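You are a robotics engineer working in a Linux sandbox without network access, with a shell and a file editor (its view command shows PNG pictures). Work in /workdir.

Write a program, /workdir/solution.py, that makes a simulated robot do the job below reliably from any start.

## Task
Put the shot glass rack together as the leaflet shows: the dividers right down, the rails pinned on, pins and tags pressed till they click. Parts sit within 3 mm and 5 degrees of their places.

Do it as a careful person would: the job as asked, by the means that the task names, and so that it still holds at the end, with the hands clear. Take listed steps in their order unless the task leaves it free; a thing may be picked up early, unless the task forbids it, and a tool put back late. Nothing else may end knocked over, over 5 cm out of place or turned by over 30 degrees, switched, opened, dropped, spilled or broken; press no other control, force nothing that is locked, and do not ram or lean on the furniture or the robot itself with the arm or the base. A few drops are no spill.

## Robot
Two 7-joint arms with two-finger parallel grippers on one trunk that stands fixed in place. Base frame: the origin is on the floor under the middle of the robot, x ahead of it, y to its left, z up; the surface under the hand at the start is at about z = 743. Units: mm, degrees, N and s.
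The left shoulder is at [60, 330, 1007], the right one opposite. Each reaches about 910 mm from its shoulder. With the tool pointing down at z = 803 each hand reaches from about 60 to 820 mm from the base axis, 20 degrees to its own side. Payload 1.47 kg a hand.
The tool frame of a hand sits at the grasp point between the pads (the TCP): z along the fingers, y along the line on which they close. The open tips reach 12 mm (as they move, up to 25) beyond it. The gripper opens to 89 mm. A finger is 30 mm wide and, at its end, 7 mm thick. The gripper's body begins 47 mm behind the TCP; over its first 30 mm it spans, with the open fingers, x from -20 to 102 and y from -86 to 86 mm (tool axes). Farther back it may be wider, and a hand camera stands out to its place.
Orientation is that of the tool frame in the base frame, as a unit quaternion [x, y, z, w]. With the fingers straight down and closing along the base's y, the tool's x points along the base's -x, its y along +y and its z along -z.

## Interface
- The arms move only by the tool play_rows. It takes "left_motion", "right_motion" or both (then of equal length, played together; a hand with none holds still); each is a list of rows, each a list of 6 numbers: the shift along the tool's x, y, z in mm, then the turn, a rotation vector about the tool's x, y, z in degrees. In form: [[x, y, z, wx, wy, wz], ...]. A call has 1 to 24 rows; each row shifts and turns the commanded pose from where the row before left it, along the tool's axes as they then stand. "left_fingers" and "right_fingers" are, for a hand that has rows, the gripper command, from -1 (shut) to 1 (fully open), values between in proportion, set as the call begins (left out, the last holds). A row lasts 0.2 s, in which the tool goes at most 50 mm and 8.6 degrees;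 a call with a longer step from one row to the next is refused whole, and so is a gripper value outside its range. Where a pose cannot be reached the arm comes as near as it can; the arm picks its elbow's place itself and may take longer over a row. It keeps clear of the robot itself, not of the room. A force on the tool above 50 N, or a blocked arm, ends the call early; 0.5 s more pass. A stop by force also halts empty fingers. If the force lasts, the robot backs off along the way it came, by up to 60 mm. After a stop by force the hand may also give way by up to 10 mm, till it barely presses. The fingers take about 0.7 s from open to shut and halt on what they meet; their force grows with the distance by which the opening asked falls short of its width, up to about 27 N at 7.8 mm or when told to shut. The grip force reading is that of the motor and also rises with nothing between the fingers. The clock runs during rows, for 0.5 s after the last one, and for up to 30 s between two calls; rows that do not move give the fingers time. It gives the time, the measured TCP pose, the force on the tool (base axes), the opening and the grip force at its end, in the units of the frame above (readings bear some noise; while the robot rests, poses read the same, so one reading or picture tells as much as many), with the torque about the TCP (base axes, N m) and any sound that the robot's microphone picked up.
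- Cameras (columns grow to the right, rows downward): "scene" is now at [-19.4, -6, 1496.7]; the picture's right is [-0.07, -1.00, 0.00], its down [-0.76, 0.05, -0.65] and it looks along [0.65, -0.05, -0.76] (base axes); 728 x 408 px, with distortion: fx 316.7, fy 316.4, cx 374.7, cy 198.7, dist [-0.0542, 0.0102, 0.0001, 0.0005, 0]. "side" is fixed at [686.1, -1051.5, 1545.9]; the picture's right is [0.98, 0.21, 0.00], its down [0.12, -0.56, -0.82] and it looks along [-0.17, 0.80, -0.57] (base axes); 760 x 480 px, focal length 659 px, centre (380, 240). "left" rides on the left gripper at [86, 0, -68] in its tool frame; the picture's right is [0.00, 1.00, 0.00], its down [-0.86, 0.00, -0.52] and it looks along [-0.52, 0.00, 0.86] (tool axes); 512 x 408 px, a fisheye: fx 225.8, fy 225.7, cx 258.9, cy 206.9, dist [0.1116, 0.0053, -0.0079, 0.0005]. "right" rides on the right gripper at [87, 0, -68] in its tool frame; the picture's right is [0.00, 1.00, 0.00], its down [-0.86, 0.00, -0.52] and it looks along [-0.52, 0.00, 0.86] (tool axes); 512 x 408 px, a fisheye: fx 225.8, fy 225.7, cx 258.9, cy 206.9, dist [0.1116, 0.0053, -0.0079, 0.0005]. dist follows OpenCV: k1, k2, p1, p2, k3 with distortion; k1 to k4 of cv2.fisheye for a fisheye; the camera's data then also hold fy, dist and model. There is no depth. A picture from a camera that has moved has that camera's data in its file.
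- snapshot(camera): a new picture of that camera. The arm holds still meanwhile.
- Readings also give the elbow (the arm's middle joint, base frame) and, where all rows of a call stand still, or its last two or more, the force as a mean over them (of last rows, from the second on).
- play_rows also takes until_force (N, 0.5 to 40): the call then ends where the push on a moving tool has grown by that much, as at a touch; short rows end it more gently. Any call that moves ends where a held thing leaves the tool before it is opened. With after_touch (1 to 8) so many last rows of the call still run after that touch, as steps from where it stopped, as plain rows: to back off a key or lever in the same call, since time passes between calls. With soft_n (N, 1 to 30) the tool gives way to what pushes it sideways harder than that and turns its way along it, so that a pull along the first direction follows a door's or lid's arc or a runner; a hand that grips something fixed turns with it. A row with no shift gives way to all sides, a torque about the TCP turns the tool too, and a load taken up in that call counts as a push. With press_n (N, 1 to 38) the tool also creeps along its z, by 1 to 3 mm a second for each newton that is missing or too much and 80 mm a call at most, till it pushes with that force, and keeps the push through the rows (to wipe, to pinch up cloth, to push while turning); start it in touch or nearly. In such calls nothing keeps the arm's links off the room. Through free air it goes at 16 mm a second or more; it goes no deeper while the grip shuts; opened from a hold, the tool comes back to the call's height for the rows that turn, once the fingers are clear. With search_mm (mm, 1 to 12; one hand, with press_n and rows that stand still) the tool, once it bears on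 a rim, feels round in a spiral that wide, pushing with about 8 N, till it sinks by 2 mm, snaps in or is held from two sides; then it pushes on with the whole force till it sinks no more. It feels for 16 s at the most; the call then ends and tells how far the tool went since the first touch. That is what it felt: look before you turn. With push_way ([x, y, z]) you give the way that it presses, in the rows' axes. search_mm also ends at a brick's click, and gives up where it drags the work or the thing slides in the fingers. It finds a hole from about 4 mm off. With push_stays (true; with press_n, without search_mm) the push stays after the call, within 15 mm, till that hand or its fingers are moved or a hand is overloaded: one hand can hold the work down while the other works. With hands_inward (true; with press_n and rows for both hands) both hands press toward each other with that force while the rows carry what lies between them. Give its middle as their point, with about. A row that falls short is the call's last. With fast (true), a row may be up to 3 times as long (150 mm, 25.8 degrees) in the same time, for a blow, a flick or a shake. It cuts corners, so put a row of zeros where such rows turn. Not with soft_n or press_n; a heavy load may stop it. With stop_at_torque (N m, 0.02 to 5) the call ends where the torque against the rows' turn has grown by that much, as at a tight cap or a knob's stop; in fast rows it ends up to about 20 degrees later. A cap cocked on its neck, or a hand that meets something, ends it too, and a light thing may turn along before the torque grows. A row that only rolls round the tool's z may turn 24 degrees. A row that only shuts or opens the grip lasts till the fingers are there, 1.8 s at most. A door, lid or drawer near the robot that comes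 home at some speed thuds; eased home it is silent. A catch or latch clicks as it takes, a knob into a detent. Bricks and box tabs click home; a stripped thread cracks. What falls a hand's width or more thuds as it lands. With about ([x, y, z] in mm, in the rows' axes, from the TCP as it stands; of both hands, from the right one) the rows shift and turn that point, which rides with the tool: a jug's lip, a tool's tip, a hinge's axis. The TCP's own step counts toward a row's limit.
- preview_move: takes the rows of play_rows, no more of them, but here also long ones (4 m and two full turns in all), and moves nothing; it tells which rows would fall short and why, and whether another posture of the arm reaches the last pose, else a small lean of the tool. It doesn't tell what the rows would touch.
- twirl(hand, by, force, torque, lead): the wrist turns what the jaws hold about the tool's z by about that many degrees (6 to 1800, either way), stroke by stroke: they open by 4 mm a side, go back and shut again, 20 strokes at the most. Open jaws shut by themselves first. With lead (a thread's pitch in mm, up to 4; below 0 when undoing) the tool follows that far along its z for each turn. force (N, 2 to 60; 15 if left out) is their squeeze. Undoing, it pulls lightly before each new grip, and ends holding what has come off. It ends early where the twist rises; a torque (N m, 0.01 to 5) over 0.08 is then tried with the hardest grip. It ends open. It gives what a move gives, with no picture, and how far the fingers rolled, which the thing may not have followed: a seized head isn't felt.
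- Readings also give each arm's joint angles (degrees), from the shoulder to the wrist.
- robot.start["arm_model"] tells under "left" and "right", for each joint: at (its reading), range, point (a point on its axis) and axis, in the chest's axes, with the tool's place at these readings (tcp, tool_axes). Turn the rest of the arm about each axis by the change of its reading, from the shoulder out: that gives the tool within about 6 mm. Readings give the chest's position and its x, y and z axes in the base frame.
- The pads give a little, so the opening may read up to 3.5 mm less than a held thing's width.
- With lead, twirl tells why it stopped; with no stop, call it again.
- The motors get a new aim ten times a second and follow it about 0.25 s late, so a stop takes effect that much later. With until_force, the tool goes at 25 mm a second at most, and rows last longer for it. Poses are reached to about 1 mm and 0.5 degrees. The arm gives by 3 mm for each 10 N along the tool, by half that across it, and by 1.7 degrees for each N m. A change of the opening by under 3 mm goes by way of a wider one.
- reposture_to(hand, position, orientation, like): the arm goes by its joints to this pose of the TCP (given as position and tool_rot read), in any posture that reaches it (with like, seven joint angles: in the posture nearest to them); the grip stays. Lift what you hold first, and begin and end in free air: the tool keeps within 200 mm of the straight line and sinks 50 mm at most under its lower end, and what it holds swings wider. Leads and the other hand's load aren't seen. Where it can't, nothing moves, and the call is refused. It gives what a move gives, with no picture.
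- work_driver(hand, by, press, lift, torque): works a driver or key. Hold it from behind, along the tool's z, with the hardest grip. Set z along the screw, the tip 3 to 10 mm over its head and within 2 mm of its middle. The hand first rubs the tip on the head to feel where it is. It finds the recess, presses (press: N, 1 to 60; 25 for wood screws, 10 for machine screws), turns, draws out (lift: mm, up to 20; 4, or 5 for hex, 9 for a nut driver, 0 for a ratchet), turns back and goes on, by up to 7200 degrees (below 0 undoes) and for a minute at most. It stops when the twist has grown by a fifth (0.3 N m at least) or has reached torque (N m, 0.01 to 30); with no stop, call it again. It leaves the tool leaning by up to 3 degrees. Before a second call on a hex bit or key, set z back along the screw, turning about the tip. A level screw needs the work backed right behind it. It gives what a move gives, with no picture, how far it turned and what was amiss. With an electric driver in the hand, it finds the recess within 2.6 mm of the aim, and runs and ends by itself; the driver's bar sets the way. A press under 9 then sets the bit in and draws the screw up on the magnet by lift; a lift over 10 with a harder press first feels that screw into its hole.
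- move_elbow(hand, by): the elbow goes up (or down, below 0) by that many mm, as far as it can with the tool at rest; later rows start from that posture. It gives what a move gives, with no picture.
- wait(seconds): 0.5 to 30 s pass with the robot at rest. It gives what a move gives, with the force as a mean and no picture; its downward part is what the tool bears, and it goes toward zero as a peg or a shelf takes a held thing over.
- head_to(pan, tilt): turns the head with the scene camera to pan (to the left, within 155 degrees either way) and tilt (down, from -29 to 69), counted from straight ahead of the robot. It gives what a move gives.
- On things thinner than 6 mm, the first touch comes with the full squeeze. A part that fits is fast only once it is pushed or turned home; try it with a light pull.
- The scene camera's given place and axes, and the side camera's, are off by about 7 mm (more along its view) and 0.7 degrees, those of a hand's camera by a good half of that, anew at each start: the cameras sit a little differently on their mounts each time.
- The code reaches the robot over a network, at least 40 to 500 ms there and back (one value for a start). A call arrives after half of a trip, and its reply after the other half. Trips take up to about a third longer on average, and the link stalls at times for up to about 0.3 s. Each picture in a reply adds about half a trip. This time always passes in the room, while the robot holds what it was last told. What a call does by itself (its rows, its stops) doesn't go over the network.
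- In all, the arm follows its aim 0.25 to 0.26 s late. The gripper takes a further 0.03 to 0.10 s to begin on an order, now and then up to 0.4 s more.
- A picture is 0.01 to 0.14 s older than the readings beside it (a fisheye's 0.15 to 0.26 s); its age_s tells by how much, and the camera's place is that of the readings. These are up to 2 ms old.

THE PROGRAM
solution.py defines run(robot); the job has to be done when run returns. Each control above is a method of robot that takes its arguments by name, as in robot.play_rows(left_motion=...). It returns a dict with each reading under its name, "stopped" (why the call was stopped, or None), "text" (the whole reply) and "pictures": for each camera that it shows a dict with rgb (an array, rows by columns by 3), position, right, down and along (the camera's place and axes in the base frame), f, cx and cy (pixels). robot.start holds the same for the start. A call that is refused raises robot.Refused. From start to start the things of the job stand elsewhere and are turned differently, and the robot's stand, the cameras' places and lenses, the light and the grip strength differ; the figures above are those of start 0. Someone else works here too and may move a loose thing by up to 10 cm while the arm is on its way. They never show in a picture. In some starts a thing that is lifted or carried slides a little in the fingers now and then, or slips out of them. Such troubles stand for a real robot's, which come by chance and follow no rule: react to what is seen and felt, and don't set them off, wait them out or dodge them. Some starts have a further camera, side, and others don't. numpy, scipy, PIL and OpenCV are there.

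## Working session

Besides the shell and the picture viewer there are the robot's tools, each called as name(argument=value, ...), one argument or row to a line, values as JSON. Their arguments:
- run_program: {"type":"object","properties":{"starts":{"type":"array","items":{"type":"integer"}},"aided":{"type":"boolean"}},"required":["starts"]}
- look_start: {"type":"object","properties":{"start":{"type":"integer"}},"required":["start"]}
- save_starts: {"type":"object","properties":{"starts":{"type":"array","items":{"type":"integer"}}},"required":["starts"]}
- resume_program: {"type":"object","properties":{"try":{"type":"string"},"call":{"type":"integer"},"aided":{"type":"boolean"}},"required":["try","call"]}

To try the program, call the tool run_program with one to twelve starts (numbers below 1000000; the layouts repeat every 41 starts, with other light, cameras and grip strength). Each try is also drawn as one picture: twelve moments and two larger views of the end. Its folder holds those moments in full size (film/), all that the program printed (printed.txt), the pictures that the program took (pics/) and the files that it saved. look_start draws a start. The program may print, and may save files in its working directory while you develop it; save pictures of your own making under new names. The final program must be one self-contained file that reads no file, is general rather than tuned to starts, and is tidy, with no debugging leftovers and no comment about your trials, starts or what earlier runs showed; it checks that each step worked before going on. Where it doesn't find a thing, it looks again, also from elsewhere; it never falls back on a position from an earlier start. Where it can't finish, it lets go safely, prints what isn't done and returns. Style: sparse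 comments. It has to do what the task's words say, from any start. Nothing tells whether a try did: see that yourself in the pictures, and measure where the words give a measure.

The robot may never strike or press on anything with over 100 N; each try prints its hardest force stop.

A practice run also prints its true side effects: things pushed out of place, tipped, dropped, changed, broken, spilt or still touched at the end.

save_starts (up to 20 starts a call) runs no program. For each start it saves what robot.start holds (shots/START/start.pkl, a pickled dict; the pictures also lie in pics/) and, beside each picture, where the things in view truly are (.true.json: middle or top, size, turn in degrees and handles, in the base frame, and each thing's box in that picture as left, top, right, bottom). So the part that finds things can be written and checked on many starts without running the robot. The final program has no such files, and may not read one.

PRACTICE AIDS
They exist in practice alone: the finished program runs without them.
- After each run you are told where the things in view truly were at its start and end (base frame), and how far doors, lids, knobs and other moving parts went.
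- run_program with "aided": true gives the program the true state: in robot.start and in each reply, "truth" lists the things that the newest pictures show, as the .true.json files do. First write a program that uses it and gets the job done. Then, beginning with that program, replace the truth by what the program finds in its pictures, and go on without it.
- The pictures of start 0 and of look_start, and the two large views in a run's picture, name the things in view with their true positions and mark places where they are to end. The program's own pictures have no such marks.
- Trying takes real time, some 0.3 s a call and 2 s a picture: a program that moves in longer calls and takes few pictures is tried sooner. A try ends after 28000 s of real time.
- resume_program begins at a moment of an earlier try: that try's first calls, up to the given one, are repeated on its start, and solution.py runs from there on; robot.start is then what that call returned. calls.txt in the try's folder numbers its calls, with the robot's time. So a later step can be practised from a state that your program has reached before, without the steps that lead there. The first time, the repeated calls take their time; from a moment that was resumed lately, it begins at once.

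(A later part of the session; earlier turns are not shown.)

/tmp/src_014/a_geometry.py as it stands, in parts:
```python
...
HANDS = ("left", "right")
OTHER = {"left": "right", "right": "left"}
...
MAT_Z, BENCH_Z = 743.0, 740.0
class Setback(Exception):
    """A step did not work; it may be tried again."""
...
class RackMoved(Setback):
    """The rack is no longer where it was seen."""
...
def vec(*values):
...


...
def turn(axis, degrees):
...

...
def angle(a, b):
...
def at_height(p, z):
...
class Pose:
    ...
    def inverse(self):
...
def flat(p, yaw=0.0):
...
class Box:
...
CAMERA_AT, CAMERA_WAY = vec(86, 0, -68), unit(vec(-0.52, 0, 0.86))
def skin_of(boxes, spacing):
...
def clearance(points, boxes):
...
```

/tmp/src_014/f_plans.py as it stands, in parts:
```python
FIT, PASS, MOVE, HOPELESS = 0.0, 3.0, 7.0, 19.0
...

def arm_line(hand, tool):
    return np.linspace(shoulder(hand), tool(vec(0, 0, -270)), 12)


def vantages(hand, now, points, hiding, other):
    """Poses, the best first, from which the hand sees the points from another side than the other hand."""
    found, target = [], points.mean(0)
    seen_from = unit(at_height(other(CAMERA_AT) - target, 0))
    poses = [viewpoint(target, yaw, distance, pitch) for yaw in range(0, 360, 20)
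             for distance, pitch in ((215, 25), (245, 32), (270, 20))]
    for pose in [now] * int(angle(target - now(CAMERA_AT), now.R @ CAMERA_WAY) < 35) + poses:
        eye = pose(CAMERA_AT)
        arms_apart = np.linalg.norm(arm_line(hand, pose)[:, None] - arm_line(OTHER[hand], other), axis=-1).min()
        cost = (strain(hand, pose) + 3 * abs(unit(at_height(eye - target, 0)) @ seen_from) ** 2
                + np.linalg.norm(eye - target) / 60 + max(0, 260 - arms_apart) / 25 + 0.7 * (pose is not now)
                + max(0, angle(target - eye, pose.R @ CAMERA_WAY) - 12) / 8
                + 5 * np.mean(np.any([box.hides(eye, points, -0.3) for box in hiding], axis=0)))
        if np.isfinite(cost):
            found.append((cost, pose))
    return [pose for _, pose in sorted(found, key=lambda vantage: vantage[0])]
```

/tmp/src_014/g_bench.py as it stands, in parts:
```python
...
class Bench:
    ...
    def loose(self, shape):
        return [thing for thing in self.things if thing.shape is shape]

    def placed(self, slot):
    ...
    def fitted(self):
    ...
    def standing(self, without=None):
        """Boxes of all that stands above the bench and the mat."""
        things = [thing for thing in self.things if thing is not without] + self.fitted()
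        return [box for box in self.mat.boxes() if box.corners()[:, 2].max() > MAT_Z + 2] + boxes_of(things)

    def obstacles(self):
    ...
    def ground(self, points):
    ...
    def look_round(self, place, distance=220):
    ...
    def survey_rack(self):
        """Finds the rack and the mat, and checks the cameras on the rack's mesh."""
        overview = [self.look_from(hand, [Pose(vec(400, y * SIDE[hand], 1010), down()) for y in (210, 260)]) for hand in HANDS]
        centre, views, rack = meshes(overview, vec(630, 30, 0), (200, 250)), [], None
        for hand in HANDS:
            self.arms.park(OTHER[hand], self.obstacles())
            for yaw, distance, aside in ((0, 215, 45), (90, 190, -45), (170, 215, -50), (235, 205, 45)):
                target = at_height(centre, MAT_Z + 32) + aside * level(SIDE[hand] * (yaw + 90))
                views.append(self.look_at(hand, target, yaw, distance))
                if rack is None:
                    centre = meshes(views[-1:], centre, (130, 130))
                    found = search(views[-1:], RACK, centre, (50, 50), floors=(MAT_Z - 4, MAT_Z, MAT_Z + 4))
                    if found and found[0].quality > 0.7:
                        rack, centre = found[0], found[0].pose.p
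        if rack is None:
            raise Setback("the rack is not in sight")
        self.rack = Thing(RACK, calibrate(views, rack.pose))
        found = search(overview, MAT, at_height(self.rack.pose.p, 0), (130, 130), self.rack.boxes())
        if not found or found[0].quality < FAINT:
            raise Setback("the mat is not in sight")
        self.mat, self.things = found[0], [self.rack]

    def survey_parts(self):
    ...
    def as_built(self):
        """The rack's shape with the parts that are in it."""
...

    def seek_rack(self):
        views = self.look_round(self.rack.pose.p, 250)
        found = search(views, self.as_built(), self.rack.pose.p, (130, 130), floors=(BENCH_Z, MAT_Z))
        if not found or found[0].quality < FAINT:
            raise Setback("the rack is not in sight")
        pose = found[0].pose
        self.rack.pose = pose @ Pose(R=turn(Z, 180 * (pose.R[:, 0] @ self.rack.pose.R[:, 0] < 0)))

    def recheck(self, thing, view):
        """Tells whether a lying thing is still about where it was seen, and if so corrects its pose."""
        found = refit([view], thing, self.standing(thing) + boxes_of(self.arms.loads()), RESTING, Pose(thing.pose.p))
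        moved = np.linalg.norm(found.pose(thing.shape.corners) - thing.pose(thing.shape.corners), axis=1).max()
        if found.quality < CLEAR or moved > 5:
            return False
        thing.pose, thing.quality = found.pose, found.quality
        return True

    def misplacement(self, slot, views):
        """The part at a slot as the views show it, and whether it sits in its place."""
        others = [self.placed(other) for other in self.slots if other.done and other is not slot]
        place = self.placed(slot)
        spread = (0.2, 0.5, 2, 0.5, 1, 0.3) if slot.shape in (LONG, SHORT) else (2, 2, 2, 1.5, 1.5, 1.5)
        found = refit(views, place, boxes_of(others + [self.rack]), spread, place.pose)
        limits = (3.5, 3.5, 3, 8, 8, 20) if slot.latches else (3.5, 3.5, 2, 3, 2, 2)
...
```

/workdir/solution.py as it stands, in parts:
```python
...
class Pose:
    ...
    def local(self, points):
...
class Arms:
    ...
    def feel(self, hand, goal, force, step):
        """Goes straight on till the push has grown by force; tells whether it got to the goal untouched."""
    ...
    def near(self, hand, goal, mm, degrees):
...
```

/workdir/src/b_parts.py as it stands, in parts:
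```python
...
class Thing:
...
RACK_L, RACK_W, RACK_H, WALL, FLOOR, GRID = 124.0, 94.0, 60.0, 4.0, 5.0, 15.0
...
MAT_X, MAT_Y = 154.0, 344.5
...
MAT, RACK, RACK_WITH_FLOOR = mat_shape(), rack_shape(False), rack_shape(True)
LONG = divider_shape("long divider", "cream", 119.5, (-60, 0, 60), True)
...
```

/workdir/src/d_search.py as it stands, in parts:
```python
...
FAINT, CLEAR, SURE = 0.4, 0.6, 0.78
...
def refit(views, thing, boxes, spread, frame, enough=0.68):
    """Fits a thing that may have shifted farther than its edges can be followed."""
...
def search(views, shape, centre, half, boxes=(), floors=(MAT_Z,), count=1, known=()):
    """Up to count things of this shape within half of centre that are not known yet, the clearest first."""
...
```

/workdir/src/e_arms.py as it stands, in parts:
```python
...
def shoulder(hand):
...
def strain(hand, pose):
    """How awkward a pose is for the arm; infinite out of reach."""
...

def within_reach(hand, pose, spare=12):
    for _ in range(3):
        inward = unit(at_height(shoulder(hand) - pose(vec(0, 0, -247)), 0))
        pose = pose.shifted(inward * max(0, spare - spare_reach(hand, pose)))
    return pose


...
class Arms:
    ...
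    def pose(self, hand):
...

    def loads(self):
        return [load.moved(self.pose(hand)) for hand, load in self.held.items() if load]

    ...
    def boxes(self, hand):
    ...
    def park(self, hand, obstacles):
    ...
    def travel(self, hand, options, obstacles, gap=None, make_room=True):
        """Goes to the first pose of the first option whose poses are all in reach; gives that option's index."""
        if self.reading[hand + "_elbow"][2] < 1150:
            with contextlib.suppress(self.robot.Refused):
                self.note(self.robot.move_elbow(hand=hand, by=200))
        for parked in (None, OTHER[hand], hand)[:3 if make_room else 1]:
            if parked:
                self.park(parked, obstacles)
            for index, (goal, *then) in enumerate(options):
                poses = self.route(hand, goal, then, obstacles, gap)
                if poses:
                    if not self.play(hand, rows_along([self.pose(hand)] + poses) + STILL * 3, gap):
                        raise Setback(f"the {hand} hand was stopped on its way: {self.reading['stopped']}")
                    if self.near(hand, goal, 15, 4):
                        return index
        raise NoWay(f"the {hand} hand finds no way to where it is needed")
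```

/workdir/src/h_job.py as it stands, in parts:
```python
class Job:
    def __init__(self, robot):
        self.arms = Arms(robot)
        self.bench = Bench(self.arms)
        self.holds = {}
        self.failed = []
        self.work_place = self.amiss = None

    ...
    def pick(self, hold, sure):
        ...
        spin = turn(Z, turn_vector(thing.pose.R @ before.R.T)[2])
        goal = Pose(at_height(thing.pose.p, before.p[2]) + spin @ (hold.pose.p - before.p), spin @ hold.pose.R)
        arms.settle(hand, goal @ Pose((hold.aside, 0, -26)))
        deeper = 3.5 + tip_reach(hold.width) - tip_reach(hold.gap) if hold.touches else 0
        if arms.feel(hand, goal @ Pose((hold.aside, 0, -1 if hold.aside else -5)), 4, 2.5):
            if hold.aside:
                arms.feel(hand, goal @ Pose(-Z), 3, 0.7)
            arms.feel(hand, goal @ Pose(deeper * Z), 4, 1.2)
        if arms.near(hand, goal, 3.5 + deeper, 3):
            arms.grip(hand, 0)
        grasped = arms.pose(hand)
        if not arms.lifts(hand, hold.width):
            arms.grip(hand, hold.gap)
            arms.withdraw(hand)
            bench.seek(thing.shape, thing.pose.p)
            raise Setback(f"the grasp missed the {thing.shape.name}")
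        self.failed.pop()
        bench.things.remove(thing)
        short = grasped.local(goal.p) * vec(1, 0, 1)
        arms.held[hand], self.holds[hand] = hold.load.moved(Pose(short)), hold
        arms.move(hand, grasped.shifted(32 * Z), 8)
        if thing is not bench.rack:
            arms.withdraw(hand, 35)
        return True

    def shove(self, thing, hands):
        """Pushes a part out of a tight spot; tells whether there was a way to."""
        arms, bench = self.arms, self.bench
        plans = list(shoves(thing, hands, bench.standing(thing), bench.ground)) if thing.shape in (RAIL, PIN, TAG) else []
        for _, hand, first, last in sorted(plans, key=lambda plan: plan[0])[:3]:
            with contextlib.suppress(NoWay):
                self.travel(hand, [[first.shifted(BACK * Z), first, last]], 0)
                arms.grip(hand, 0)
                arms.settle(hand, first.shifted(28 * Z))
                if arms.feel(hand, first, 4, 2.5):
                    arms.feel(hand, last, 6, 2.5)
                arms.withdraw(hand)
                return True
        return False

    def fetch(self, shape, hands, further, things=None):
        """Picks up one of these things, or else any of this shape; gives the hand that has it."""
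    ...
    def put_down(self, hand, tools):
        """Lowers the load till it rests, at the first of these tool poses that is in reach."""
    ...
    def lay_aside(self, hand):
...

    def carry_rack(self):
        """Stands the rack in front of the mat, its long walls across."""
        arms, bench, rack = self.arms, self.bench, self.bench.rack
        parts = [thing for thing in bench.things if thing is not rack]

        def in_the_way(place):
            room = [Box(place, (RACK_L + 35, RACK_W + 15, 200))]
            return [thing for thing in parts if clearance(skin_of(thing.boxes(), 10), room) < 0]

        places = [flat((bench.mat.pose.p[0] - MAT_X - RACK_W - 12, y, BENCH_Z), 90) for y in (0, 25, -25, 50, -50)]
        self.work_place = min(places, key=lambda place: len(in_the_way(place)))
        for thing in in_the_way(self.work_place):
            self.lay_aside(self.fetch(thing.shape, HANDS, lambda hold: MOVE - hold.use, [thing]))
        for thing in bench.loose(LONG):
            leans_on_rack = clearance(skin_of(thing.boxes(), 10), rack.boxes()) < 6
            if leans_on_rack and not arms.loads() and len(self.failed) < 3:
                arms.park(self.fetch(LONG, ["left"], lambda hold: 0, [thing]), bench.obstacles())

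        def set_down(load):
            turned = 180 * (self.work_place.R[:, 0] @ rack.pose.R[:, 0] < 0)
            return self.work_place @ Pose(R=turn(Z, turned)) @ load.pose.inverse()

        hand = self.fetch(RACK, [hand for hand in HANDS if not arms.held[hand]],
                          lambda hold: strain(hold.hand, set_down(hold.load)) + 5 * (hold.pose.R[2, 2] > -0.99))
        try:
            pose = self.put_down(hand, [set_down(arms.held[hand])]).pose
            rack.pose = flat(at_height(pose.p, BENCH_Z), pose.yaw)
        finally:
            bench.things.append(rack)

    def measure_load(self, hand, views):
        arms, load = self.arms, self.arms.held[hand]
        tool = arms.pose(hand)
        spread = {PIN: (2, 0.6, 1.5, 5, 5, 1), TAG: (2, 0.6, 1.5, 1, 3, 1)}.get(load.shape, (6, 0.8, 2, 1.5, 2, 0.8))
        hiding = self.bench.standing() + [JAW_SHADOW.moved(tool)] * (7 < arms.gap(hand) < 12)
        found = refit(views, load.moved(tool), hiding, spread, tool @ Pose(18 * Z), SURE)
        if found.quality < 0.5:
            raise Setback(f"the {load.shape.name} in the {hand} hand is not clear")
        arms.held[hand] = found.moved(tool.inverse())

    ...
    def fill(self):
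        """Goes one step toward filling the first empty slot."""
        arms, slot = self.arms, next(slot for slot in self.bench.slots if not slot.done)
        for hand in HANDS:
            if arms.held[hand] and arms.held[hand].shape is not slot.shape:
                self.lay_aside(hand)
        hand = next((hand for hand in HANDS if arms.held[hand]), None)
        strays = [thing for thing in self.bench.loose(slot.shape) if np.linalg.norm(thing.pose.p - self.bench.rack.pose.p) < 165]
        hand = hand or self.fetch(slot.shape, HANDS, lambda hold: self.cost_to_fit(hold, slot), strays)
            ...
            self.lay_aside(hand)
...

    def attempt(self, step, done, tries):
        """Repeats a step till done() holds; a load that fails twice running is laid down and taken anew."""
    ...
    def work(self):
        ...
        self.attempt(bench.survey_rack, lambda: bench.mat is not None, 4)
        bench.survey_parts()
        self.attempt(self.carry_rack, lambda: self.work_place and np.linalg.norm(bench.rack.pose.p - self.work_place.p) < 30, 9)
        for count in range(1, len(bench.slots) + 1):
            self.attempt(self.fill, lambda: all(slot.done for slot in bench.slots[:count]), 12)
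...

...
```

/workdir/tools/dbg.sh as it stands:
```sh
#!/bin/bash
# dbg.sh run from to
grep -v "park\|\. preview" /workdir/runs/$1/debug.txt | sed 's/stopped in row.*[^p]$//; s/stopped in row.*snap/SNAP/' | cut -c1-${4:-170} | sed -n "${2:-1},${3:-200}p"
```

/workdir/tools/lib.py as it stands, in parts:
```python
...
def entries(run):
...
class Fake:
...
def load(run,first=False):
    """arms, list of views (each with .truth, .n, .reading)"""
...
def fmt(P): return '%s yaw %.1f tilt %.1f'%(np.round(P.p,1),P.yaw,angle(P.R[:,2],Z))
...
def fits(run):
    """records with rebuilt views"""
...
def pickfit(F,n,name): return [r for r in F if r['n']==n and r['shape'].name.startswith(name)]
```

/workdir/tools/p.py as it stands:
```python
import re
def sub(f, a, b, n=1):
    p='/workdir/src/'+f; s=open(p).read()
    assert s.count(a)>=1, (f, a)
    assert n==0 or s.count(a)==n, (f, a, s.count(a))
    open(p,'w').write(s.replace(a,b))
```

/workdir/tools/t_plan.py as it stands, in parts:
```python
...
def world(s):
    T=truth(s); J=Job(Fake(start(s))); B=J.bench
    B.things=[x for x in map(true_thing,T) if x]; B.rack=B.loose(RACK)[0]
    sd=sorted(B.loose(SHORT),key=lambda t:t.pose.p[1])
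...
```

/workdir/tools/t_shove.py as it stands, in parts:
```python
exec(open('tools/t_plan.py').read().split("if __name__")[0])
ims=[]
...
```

```bash
cd /workdir && cat > /tmp/t.py <<'E'
exec(open('/workdir/tools/lib.py').read())
import os,re
def line(hand,tool):
    w=tool(vec(0,0,-270)); return np.r_[np.linspace(shoulder(hand),w,12),np.linspace(w,tool.p,6)]
# distance between the two arms' lines at each reading, and cases where a move was blocked
for run in sorted(os.listdir('runs')):
    if not run.startswith(('014',)): continue
    E=entries(run); A=Arms(Fake(E[0][2])); n=0; ds=[]; notes=[]
    for name,args,d in E[1:]:
        n+='refused' not in d
        if 'left_position' in d:
            A.reading=d
            dist=np.linalg.norm(line('left',A.pose('left'))[:,None]-line('right',A.pose('right')),axis=-1).min()
            if args.get('until_force') and dist>100: ds.append(dist)
            if 'short' in d['text']: notes.append('%d:%.0f'%(n,dist))
    print(run,np.percentile(ds,[0,5,10,25,50]).round(),notes)
E
python /tmp/t.py; python - <<'E'
exec(open('/workdir/tools/lib.py').read())
n=0
for name,args,d in entries('014_start5')[1:]:
    n+='refused' not in d
    if n==679: print(d['text'][:500])
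E
```

```text
014_start10 [109. 109. 110. 112. 215.] []
014_start12 [105. 106. 109. 111. 193.] ['552:55']
014_start14 [108. 108. 108. 110. 165.] []
014_start15 [100. 107. 110. 115. 297.] []
014_start19 [237. 239. 242. 313. 319.] []
014_start2 [104. 106. 106. 113. 211.] []
014_start21 [104. 105. 107. 113. 218.] []
014_start3 [110. 114. 115. 117. 119.] []
014_start4 [106. 108. 108. 110. 302.] []
014_start5 [103. 106. 108. 113. 207.] ['679:27', '681:27', '685:26']
014_start6 [103. 108. 108. 110. 210.] []
014_start9 [103. 106. 108. 110. 212.] []
clock: 1358.9
left_position: [414.4, -124.6, 883.5]
left_tool_rot: [-0.003, 1.0, -0.001, -0.007]
left_ft_force: [0.0, 0.1, -1.3]
left_ft_torque: [0.0, 0.0, 0.0]
left_finger_gap: 24.2
left_gripper_force: 0.1
left_joint angles: [39.6, 25.8, 14.5, 97.4, -6.6, 58.1, -123.6]
left_elbow: [182.7, 208.3, 1250.2]
right_position: [633.9, 37.6, 781.4]
right_tool_rot: [0.913, 0.315, 0.245, -0.084]
right_ft_force: [0.8, -0.1, 0.3]
right_ft_torque: [-0.01, -0.02, 0.0]
right_finger_gap: 43.1
right_gripper_forc
```

```bash
cd /workdir && cat > /tmp/t.py <<'E'
exec(open('/workdir/tools/lib.py').read())
import os,re
def line(hand,tool):
    w=tool(vec(0,0,-270)); return np.r_[np.linspace(shoulder(hand),w,12),np.linspace(w,tool.p,6)]
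# at travel goals (first play after a preview)
allv=[]
for run in sorted(os.listdir('runs')):
    if not run.startswith(('014','013')): continue
    E=entries(run); A=Arms(Fake(E[0][2])); n=0; notes=[]
    for name,args,d in E[1:]:
        n+='refused' not in d
        if 'left_position' in d:
            A.reading=d
            dist=np.linalg.norm(line('left',A.pose('left'))[:,None]-line('right',A.pose('right')),axis=-1).min()
            if args.get('until_force'):
                h='left' if 'left_motion' in args else 'right'
                if A.pose(h).p[2]<800: allv.append(dist)
            if 'short' in d['text']: notes.append('%d:%.0f %s'%(n,dist,re.search(r'[^\n]*short[^\n]*',d['text'])[0][:150]))
    if notes: print(run,notes[:3])
print(np.percentile(allv,[0,1,2,5,10,25,50]).round())
E
python /tmp/t.py
```

```text
013_start1 ['659:20 right hand out of reach, approached as far as the arm can: row 3 (row 3: the arm would meet the other arm; short by 42.0 mm and 0.0 degrees)', '667:19 right hand out of reach, approached as far as the arm can: row 1 (row 1: the arm would meet the other arm; short by 43.0 mm and 0.0 degrees)']
013_start17 ['90:154 right hand out of reach, approached as far as the arm can: row 5 (row 5: joint 1 at its end (1 is at the shoulder); short by 16.0 mm and 0.0 degrees)', '99:310 right hand out of reach, approached as far as the arm can: row 4 (row 4: joint 1 at its end (1 is at the shoulder); short by 7.0 mm and 0.0 degrees)']
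013_start32 ['581:44 right hand out of reach, approached as far as the arm can: row 4 (row 4: the arm would meet the other arm; short by 14.0 mm and 0.0 degrees)']
014_start12 ['552:55 right hand out of reach, approached as far as the arm can: row 4 (row 4: the arm would meet the other arm; short by 39.0 mm and 0.0 degrees)']
014_start5 ['679:27 right hand out of reach, approached as far as the arm can: row 1 (row 1: the arm would meet the other arm; short by 5.0 mm and 0.0 degrees)', '681:27 right hand out of reach, approached as far as the arm can: row 1 (row 1: the arm would meet the other arm; short by 43.0 mm and 0.0 degrees)', '685:26 left hand out of reach, approached as far as the arm can: row 2 (row 2: the arm would meet the other arm; short by 25.0 mm and 0.0 degrees)']
[ 20.  75.  80. 142. 182. 241. 329.]
```

```bash
cd /workdir && python - <<'E'
exec(open('/workdir/tools/p.py').read())
sub('f_plans.py','''def arm_line(hand, tool):
    return np.linspace(shoulder(hand), tool(vec(0, 0, -270)), 12)


''','')
sub('f_plans.py','''        arms_apart = np.linalg.norm(arm_line(hand, pose)[:, None] - arm_line(OTHER[hand], other), axis=-1).min()
''','')
sub('f_plans.py','max(0, 260 - arms_apart) / 25 + 0.7 * (pose is not now)','max(0, 260 - arms_apart(hand, pose, other)) / 25')
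sub('f_plans.py','''                + max(0, angle(target - eye, pose.R @ CAMERA_WAY) - 12) / 8
''','''                + 0.7 * (pose is not now) + max(0, angle(target - eye, pose.R @ CAMERA_WAY) - 12) / 8
''')
sub('e_arms.py','''def within_reach(''','''def arms_apart(hand, pose, other, with_hands=False):
    """About how near the two arms come to each other."""
    lines = []
    for side, tool in ((hand, pose), (OTHER[hand], other)):
        wrist = tool(vec(0, 0, -270))
        lines.append(np.r_[np.linspace(shoulder(side), wrist, 12), np.linspace(wrist, tool.p, 6 * with_hands)])
    return np.linalg.norm(lines[0][:, None] - lines[1], axis=-1).min()


def within_reach(''')
sub('e_arms.py','''        for parked in (None, OTHER[hand], hand)[:3 if make_room else 1]:
''','''        crowded = any(arms_apart(hand, poses[-1], self.pose(OTHER[hand]), True) < 130 for poses in options[:2])
        for parked in (None, OTHER[hand], hand)[int(crowded):] if make_room else [None]:
''')
sub('g_bench.py','''    def seek_rack(self):
        views = self.look_round(self.rack.pose.p, 250)
        found = search(views, self.as_built(), self.rack.pose.p, (130, 130), floors=(BENCH_Z, MAT_Z))
        if not found or found[0].quality < FAINT:
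            raise Setback("the rack is not in sight")
        pose = found[0].pose
        self.rack.pose = pose @ Pose(R=turn(Z, 180 * (pose.R[:, 0] @ self.rack.pose.R[:, 0] < 0)))
''','''    def seek_rack(self):
        found = []
        for place in (self.rack.pose.p, vec(self.mat.pose.p[0] - 190, 0, MAT_Z), self.mat.pose(-60 * X)):
            found += search(self.look_round(place, 250), self.as_built(), place, (130, 130), floors=(BENCH_Z, MAT_Z))
            if found and found[-1].quality > CLEAR:
                break
        best = max(found, key=lambda thing: thing.quality, default=None)
        if best is None or best.quality < 0.5:
            raise Setback("the rack is not in sight")
        self.rack.pose = best.pose @ Pose(R=turn(Z, 180 * (best.pose.R[:, 0] @ self.rack.pose.R[:, 0] < 0)))

    def check_rack(self):
        """Measures the empty rack with no faith in its lying flat."""
        views = self.look_round(self.rack.pose.p, 250)
        found = refit(views, self.rack, (), (3, 3, 4, 2.5, 2.5, 2), self.rack.pose)
        if found.quality < 0.5:
            raise RackMoved("the rack is not where it was put")
        self.rack.pose = found.pose

    def rack_is_propped(self):
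        feet = self.rack.pose(RACK.corners * (1, 1, 0))
        return (feet[:, 2] - self.ground(feet)).max() > 5
''')
s=open('src/h_job.py').read()
i=s.index('    def carry_rack(self):'); j=s.index('    def measure_load(')
s=s[:i]+'''    def move_rack(self, place):
        arms, bench, rack = self.arms, self.bench, self.bench.rack

        def set_down(load):
            turned = 180 * (place.R[:, 0] @ rack.pose.R[:, 0] < 0)
            return place @ Pose(R=turn(Z, turned)) @ load.pose.inverse()

        hand = arms.holder(RACK) or self.fetch(RACK, [hand for hand in HANDS if not arms.held[hand]],
                                               lambda hold: strain(hold.hand, set_down(hold.load)) + 5 * (hold.pose.R[2, 2] > -0.99))
        if place is self.work_place and rack.pose.p[0] > bench.mat.pose.p[0] - 100:
            self.rack_home = rack.pose
        try:
            pose = self.put_down(hand, [set_down(arms.held[hand])]).pose
            rack.pose = flat(at_height(pose.p, place.p[2]), pose.yaw)
        finally:
            if not arms.held[hand]:
                bench.things.append(rack)

    def carry_rack(self):
        """Stands the rack in front of the mat, its long walls across."""
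        arms, bench, rack = self.arms, self.bench, self.bench.rack
        if bench.rack_is_propped():
            print("Something lies under the rack.")
            self.move_rack(self.rack_home)
            bench.survey_parts()
        parts = [thing for thing in bench.things if thing is not rack]

        def in_the_way(place):
            room = [Box(place, (RACK_L + 35, RACK_W + 15, 200))]
            return [thing for thing in parts if clearance(skin_of(thing.boxes(), 10), room) < 0]

        places = [flat((bench.mat.pose.p[0] - MAT_X - RACK_W - 12, y, BENCH_Z), 90) for y in (0, 25, -25, 50, -50)]
        self.work_place = min(places, key=lambda place: len(in_the_way(place)))
        for thing in in_the_way(self.work_place):
            self.lay_aside(self.fetch(thing.shape, HANDS, lambda hold: MOVE - hold.use, [thing]))
        for thing in bench.loose(LONG):
            leans_on_rack = clearance(skin_of(thing.boxes(), 10), rack.boxes()) < 6
            if leans_on_rack and not arms.loads() and len(self.failed) < 3:
                arms.park(self.fetch(LONG, ["left"], lambda hold: 0, [thing]), bench.obstacles())
        self.move_rack(self.work_place)
        bench.check_rack()

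    def rack_is_ready(self):
        bench = self.bench
        return self.work_place and np.linalg.norm(bench.rack.pose.p - self.work_place.p) < 30 and not bench.rack_is_propped()

'''+s[j:]
open('src/h_job.py','w').write(s)
sub('h_job.py','lambda: self.work_place and np.linalg.norm(bench.rack.pose.p - self.work_place.p) < 30, 9)','self.rack_is_ready, 9)')
sub('h_job.py','self.work_place = self.amiss = None','self.work_place = self.rack_home = self.amiss = None')
sub('h_job.py','''        bench.survey_parts()
        self.attempt(self.carry_rack''','''        bench.survey_parts()
        self.rack_home = bench.rack.pose
        self.attempt(self.carry_rack''')
sub('h_job.py','hand = next((hand for hand in HANDS if arms.held[hand]), None)\n','hand = arms.holder(slot.shape)\n')
sub('e_arms.py','''    def loads(self):''','''    def holder(self, shape):
        return next((hand for hand, load in self.held.items() if load and load.shape is shape), None)

    def loads(self):''')
E
cat > /tmp/t.py <<'E'
exec(open('/workdir/tools/lib.py').read())
for run,ns in (('014_start19',(101,130)),('014_start3',(108,))):
  F=fits(run)
  for n in ns:
    r=pickfit(F,n,'rack')[0]
    pose=r['thing'].pose if 'thing' in r else flat((439,-33,740),-145)
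    t0=time.time(); f=refit(r['views'],Thing(RACK,pose),r['boxes'],(3,3,4,2.5,2.5,2),pose)
    print(run,n,f.quality,fmt(f.pose),f.pose(RACK.corners*(1,1,0))[:,2].max(),time.time()-t0)
E
python /tmp/t.py
```

```text
014_start19 101 0.7705841023620404 [410.   -1.  747.3] yaw 90.4 tilt 3.2 755.4366777542621 0.07945036888122559
014_start19 130 0.7911313498812123 [440.9 -33.5 747.4] yaw -144.3 tilt 4.5 754.9139671982786 1.9058737754821777
014_start3 108 0.8380923017328838 [360.3  -0.4 740.3] yaw 89.6 tilt 0.4 741.1220594387245 0.10891079902648926
```

```bash
cd /workdir && python - <<'E'
exec(open('/workdir/tools/p.py').read())
sub('g_bench.py','''        return [thing for thing in self.things if thing.shape is shape]
''','''        return [thing for thing in self.things + [self.rack] if thing.shape is shape]
''')
sub('g_bench.py','''        things = [thing for thing in self.things if thing is not without] + self.fitted()
''','''        things = self.things + [self.rack] * (not self.arms.holder(RACK))
        things = [thing for thing in things if thing is not without] + self.fitted()
''')
sub('g_bench.py','self.mat, self.things = found[0], [self.rack]','self.mat = found[0]')
sub('h_job.py','''        bench.things.remove(thing)
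        short''','''        bench.things = [other for other in bench.things if other is not thing]
        short''')
sub('h_job.py','''        hand = arms.holder(RACK) or self.fetch(RACK, [hand for hand in HANDS if not arms.held[hand]],
                                               lambda hold: strain(hold.hand, set_down(hold.load)) + 5 * (hold.pose.R[2, 2] > -0.99))
        if place is self.work_place and rack.pose.p[0] > bench.mat.pose.p[0] - 100:
            self.rack_home = rack.pose
        try:
            pose = self.put_down(hand, [set_down(arms.held[hand])]).pose
            rack.pose = flat(at_height(pose.p, place.p[2]), pose.yaw)
        finally:
            if not arms.held[hand]:
                bench.things.append(rack)
''','''        def further(hold):
            return strain(hold.hand, set_down(hold.load)) + 5 * (hold.pose.R[2, 2] > -0.99)

        hand = arms.holder(RACK) or self.fetch(RACK, [hand for hand in HANDS if not arms.held[hand]], further)
        pose = self.put_down(hand, [set_down(arms.held[hand])]).pose
        rack.pose = flat(at_height(pose.p, place.p[2]), pose.yaw)
''')
sub('h_job.py','''        arms, bench, rack = self.arms, self.bench, self.bench.rack

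        def set_down''','''        arms, rack = self.arms, self.bench.rack

        def set_down''')
sub('h_job.py','''        parts = [thing for thing in bench.things if thing is not rack]

        def in_the_way''','''
        def in_the_way''')
sub('h_job.py','for thing in parts if clearance','for thing in bench.things if clearance')
t=open('tools/t_plan.py').read()
t=t.replace("B.rack=B.loose(RACK)[0]","B.rack=[t for t in B.things if t.shape is RACK][0]; B.things.remove(B.rack)")
open('tools/t_plan.py','w').write(t)
E
grep -n "self.rack\b" src/g_bench.py | head -40; tools/dbg.sh 014_start15 1 400 190 | grep -n "" | sed -n '/FILL 6/,/FILL 7/p' | head -70
```

```text
33:        self.mat = self.rack = None
37:        return [thing for thing in self.things + [self.rack] if thing.shape is shape]
40:        return Thing(slot.shape, self.rack.pose @ slot.pose)
47:        things = self.things + [self.rack] * (not self.arms.holder(RACK))
95:        self.rack = Thing(RACK, calibrate(views, rack.pose))
96:        found = search(overview, MAT, at_height(self.rack.pose.p, 0), (130, 130), self.rack.boxes())
111:                self.mat = fit(views, self.mat, self.rack.boxes())
133:        self.take_stock(views, shape, place, (140, 140), CLEAR, np.linalg.norm((place - self.rack.pose.p)[:2]) < 220)
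168:        pose = self.rack.pose
173:        self.rack.pose = rack.pose
177:        for place in (self.rack.pose.p, vec(self.mat.pose.p[0] - 190, 0, MAT_Z), self.mat.pose(-60 * X)):
184:        self.rack.pose = best.pose @ Pose(R=turn(Z, 180 * (best.pose.R[:, 0] @ self.rack.pose.R[:, 0] < 0)))
188:        views = self.look_round(self.rack.pose.p, 250)
189:        found = refit(views, self.rack, (), (3, 3, 4, 2.5, 2.5, 2), self.rack.pose)
192:        self.rack.pose = found.pose
195:        feet = self.rack.pose(RACK.corners * (1, 1, 0))
212:        found = refit(views, place, boxes_of(others + [self.rack]), spread, place.pose)
120:[#261 p52 500s] FILL 6 rail
121:[#261 p52 500s]  choose NONE
122:[#270 p55 514s]   search rail 1 1s
123:[#270 p55 514s]       rail q0.92 [ 672.8 -284.4  749.2] yaw 175.9 tilt 0.1 | err [ 1. -0.  0.] y-4 t0
124:[#270 p55 514s]  choose NONE
125:[#275 p55 528s]     feel right True rest [ 1.  -2.4  1. ] F [0.7, -0.7, 0.3]
126:   . #276 right [791.3, -279.8, 771.9] F [-0.9, -0.7, 0.1] gap 0.0 
127:[#276 p55 531s]     feel right False rest [-43.3   2.1  -2.1] F [-0.9, -0.7, 0.1]
128:[#277 p55 533s]  shoved True
129:[#286 p58 544s]   search rail 1 1s
130:[#286 p58 544s]       rail q0.93 [ 663.7 -284.8  748.9] yaw 176.2 tilt 0.1 | err [ 1. -1. -0.] y-4 t0
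131:[#286 p58 544s]  choose NONE
132:[#295 p61 561s]   search rail 1 1s
133:[#295 p61 561s]       rail q0.93 [ 663.8 -284.7  749.5] yaw 176.2 tilt 0.1 | err [ 1. -1.  0.] y-4 t0
134:[#295 p61 561s]  choose NONE
135:[#300 p61 574s]     feel right True rest [-0.3 -0.7  0. ] F [0.1, 0.2, 0.5]
136:   . #301 right [778.6, -280.5, 774.0] F [1.1, -0.1, 0.3] gap 0.0 
137:[#301 p61 577s]     feel right False rest [-39.7   2.9  -4.2] F [1.1, -0.1, 0.3]
138:[#302 p61 579s]  shoved True
139:[#311 p64 591s]   search rail 1 1s
140:[#311 p64 591s]       rail q0.92 [ 653.3 -285.1  749.4] yaw 176.7 tilt 0.1 | err [ 0. -0.  0.] y-3 t0
141:[#311 p64 591s]  choose NONE
142:[#320 p67 606s]   search rail 1 1s
143:[#320 p67 606s]       rail q0.93 [ 653.5 -285.   749.2] yaw 176.7 tilt 0.1 | err [ 0. -0.  0.] y-3 t0
144:[#320 p67 606s] PRINT Trying again: the rail cannot be grasped where it was seen.
145:[#320 p67 606s] FILL 6 rail
146:[#320 p67 606s]  choose NONE
147:[#329 p70 622s]   search rail 1 1s
148:[#329 p70 622s]       rail q0.93 [ 653.4 -285.   749.2] yaw 176.7 tilt 0.1 | err [ 0. -0.  0.] y-3 t0
149:[#329 p70 622s]  choose NONE
150:[#335 p70 640s]     feel right True rest [ 0.4 -0.6 -1.2] F [0.0, 0.3, 0.0]
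151:   . #336 right [766.3, -278.8, 774.3] F [-0.3, -0.5, -1.1] gap 0.0 
152:[#336 p70 643s]     feel right False rest [-37.8   1.5  -4.5] F [-0.3, -0.5, -1.1]
153:[#337 p70 645s]  shoved True
154:[#346 p73 657s]   search rail 1 1s
155:[#346 p73 657s]       rail q0.92 [ 640.9 -285.2  749.4] yaw 177.2 tilt 0.0 | err [ 1. -0.  0.] y-3 t0
156:[#346 p73 657s]  choose NONE
157:[#355 p76 673s]   search rail 1 1s
158:[#355 p76 673s]       rail q0.93 [ 640.9 -285.1  749.2] yaw -2.8 tilt 0.1 | err [ 1. -0.  0.] y-3 t0
159:[#355 p76 673s]  choose NONE
160:[#361 p76 687s]     feel right True rest [-0.6 -0.6 -0.3] F [-0.4, 0.2, -0.4]
161:   . #362 right [755.7, -278.7, 773.8] F [0.3, -0.6, 0.2] gap 0.0 
162:[#362 p76 690s]     feel right False rest [-19.8   0.9  -4. ] F [0.3, -0.6, 0.2]
163:[#363 p76 692s]  shoved True
164:[#372 p79 704s]   search rail 1 1s
165:[#372 p79 704s]       rail q0.91 [ 629.3 -285.8  749.4] yaw 177.7 tilt 0.1 | err [ 0. -1.  0.] y-2 t0
166:[#372 p79 704s]  choose rail [ 629.3 -285.8  749.4] right FIT w 19 gap 35 aside -3.5 lean 0 yaw 178 cost 8.1
167:[#376 p80 713s]     recheck rail q0.97 [ 630.  -285.6  749.3] yaw 177.7 tilt 0.1 | err [ 1. -1.  0.] y-2 t0 moved [ 0.8  0.2 -0.  -0.  -0.1  0. ] 0s
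168:[#378 p80 718s]     feel right True rest [-0.2  1.3 -1.1] F [-0.5, 0.3, 0.9]
169:   . #379 right [526.8, -282.6, 774.8] F [-0.4, 0.6, 0.9] gap 34.3 
170:[#379 p80 719s]     feel right False rest [ 3.3  1.  -1.2] F [-0.4, 0.6, 0.9]
171:   . #380 right [527.0, -282.0, 774.4] F [-0.3, 0.2, 0.9] gap 34.3 
172:[#380 p80 720s]     feel right False rest [ 3.1  0.4 -1.8] F [-0.3, 0.2, 0.9]
173:[#391 p83 734s]   search rail 1 1s
174:[#391 p83 734s]       rail q0.94 [ 629.5 -285.8  749.3] yaw 177.8 tilt 0.1 | err [ 0. -1.  0.] y-2 t0
175:[#391 p83 734s] PRINT Trying again: the grasp missed the rail.
176:[#391 p83 734s] FILL 6 rail
177:[#391 p83 734s]  choose rail [ 629.5 -285.8  749.3] right FIT w 19 gap 35 aside -3.5 lean 15 yaw 178 cost 13.2
178:[#395 p84 743s]     recheck rail q0.99 [ 629.7 -285.5  749.3] yaw 177.8 tilt 0.1 | err [ 1. -0.  0.] y-2 t0 moved [ 0.3  0.3 -0.  -0.  -0.   0. ] 0s
179:[#397 p84 748s]     feel right True rest [-0.2 -0.  -0.6] F [-1.1, 0.8, 0.0]
180:   . #398 right [521.1, -281.2, 773.2] F [-0.7, 0.2, -0.8] gap 35.0 
181:[#398 p84 750s]     feel right False rest [ 2.  -0.1  0.1] F [-0.7, 0.2, -0.8]
182:   . #399 right [521.1, -281.3, 773.1] F [0.1, 0.0, 0.1] gap 35.0 
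183:[#399 p84 751s]     feel right False rest [ 3.3 -0.1 -4.7] F [0.1, 0.0, 0.1]
184:[#404 p84 759s]  picked True gap 19.2
185:[#412 p86 772s]   watch {'left': (array([436.,  -1., 927.]), 180), 'right': (array([ 328., -111.,  853.]), -89)}
186:[#412 p86 772s]     locate_rack rack q0.77 [410.8   0.1 740.4] yaw 91.1 tilt 0.0 | err [-0.  0.  0.] y-89 t0 moved [ 0.1  0.4  0.4 -0.  -0.   0.1] 0s
187:[#412 p86 772s]     measure_load rail q0.96 [327.   -3.  828.9] yaw -88.9 tilt 0.1 | err [ 1. -0.  1.] y91 t0 moved [ 0.2  0.8  0.1  0.2  0.2 -0. ] 0s
188:   . #415 right [327.3, -109.2, 830.2] F [-0.1, -0.5, 1.0] gap 18.7 
189:[#415 p86 777s]     feel right False rest [-0.2 -0.5 -4. ] F [-0.1, -0.5, 1.0]
```

```bash
cd /workdir && for r in 014_start15 014_start12; do tools/dbg.sh $r 1 500 190 | grep -B8 -A5 "missed the pin"; echo; done; cat tools/t_miss.py
```

```text
[#537 p110 1003s]     misplacement pin q0.83 [496.5 113.8 804.6] yaw 90.6 tilt 0.1 | err [ 0. -0. -1.] y-74 t0 moved [-0.2  0.4 -0.8 -0.1 -0.   0. ] 0s
[#537 p110 1003s] FILL 9 pin
[#537 p110 1003s]  choose pin [ 561.7 -345.1  752.6] right MOVE w 37 gap 53 aside 0 lean 0 yaw -97 cost 11.3
[#540 p111 1009s]     recheck pin q0.98 [ 561.5 -344.9  752.6] yaw 83.2 tilt 89.3 | err [1. 0. 1.] y82 t90 moved [-0.1  0.1 -0.   0.   0.   0. ] 0s
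[#543 p111 1015s]     feel right True rest [ 1.5 -0.4 -0.5] F [0.3, 0.0, 0.4]
[#544 p111 1017s]     feel right True rest [-0.5 -1.5  0.4] F [0.0, 0.0, -0.1]
[#557 p114 1035s]   search pin 1 2s
[#557 p114 1035s]       pin q0.96 [ 667.5 -383.4  749.7] yaw -2.4 tilt 90.5 | err [1. 1. 1.] y177 t90
[#557 p114 1035s] PRINT Trying again: the grasp missed the pin.
[#557 p114 1035s] FILL 9 pin
[#557 p114 1035s]  choose pin [ 667.5 -383.4  749.7] right PASS w 8 gap 24 aside 0 lean 0 yaw -92 cost 7.2
[#560 p115 1042s]     recheck pin q0.96 [ 667.2 -383.5  749.6] yaw -2.3 tilt 90.6 | err [0. 0. 1.] y177 t90 moved [-0.3 -0.1 -0.1  0.   0.   0.1] 0s
[#563 p115 1048s]     feel right True rest [-0.7  0.1  0.3] F [-0.2, 0.8, 0.3]
   . #564 right [667.3, -370.4, 768.2] F [0.5, 0.0, 0.2] gap 23.8 

[#354 p69 702s] FILL 9 pin
[#354 p69 702s]  choose pin [ 588.  -244.6  749.9] right PASS w 8 gap 24 aside 0 lean 4 yaw -170 cost 6.8
[#357 p70 708s]     recheck pin q0.91 [ 588.5 -244.4  749.8] yaw 101.6 tilt 93.6 | err [-0. -0.  1.] y102 t90 moved [ 0.5  0.2 -0.1  0.  -0.   1.7] 0s
[#361 p70 716s]     feel right True rest [0.4 0.1 1.2] F [-0.3, 0.5, -0.2]
[#362 p70 718s]     feel right True rest [ 0.3  0.6 -1.7] F [-1.7, 0.2, 1.2]
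[#375 p73 737s]   search pin 2 2s
[#375 p73 737s]       pin q0.95 [ 679.2 -224.9  752.9] yaw -144.0 tilt 90.2 | err [-1. -1.  1.] y-144 t90
[#375 p73 737s]       pin q0.94 [ 528.8 -244.1  750. ] yaw 100.9 tilt 91.2 | err [-1. -1.  1.] y101 t90
[#375 p73 737s] PRINT Trying again: the grasp missed the pin.
[#375 p73 737s] FILL 9 pin
[#375 p73 737s]  choose pin [ 528.8 -244.1  750. ] right PASS w 8 gap 24 aside 0 lean 0 yaw -169 cost 6.6
[#379 p74 747s]     recheck pin q0.93 [ 528.9 -244.   749.8] yaw 100.9 tilt 91.2 | err [-1. -1.  1.] y101 t90 moved [ 0.1  0.1 -0.1  0.  -0.   0. ] 0s
[#382 p74 754s]     feel right True rest [-0.1 -0.9 -1. ] F [0.9, -0.1, 0.3]
   . #383 right [516.1, -246.4, 768.2] F [0.2, -0.2, -0.4] gap 23.6 

exec(open('/workdir/tools/lib.py').read())
def reading(run,k):
    n=0
    for name,args,d in entries(run)[1:]:
        n+='refused' not in d
        if n==k: return d
def miss(run,n,k,name,hand='right',zoom=5):
    F=fits(run); r=pickfit(F,n,name)[0]; v=r['views'][0]; d=reading(run,k)
    P=Pose(d[hand+'_position'],Rotation.from_quat(d[hand+'_tool_rot']).as_matrix()); g=d[hand+'_finger_gap']; t=tip_reach(g)
    W=[Box.span((-15,15),(s*g/2,s*(g/2+7.2)),(t-.1,t)).moved(P) for s in (-1,1)]
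    print(run,'thing in tool',P.local(r['result'][0].pose.p),'tips z',P((0,0,t))[2])
    return draw(v,r['result'],zoom,wire=W,crop=250)
if __name__=='__main__':
    ims=[miss('013_start11',396,398,'pin'),miss('013_start17',308,310,'pin'),miss('013_start35',283,285,'pin'),miss('013_start35',463,466,'pin')]
    F=fits('013_start17'); r=[r for r in F if r['shape'] is PIN and len(r['views'])==2][0]
    for v in r['views']:
        ims.append(draw(v,[],5,crop=250,at=r['thing'].pose.p))
    r=[r for r in F if r['shape'] is PIN and len(r['views'])==2][2]
    v=r['views'][1]
    ims.append(draw(v,[],5,crop=250,at=r['thing'].pose((0,0,25))))
    ims.append(draw(v,[],5,crop=250,at=r['thing'].pose((0,0,25)),wire=[b for b in v.grippers[8:] if b.half.max()<14 or b.half[0]==15]))
    tile(ims,4)
```

```bash
cd /workdir && python - <<'E'
exec(open('/workdir/tools/p.py').read())
sub('h_job.py','arms.feel(hand, last, 6, 2.5)','arms.feel(hand, last, 10, 2.5)')
sub('h_job.py','if arms.near(hand, goal, 3.5 + deeper, 3):','if arms.pose(hand).local(goal.p)[2] < 3.5 + deeper:')
E
tools/build.sh && python -c "import solution" && python -m pyflakes solution.py 2>/dev/null | head; python tools/t_plan.py 3,19 12; rm -rf /tmp/src_015; cp -r src /tmp/src_015
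```

```text
3 11s pin@482,-294 r MOVE w18 g34 a0 lean0 c9.4
19 9s pin@687,-245 r MOVE w37 g53 a0 lean0 c12.5
```

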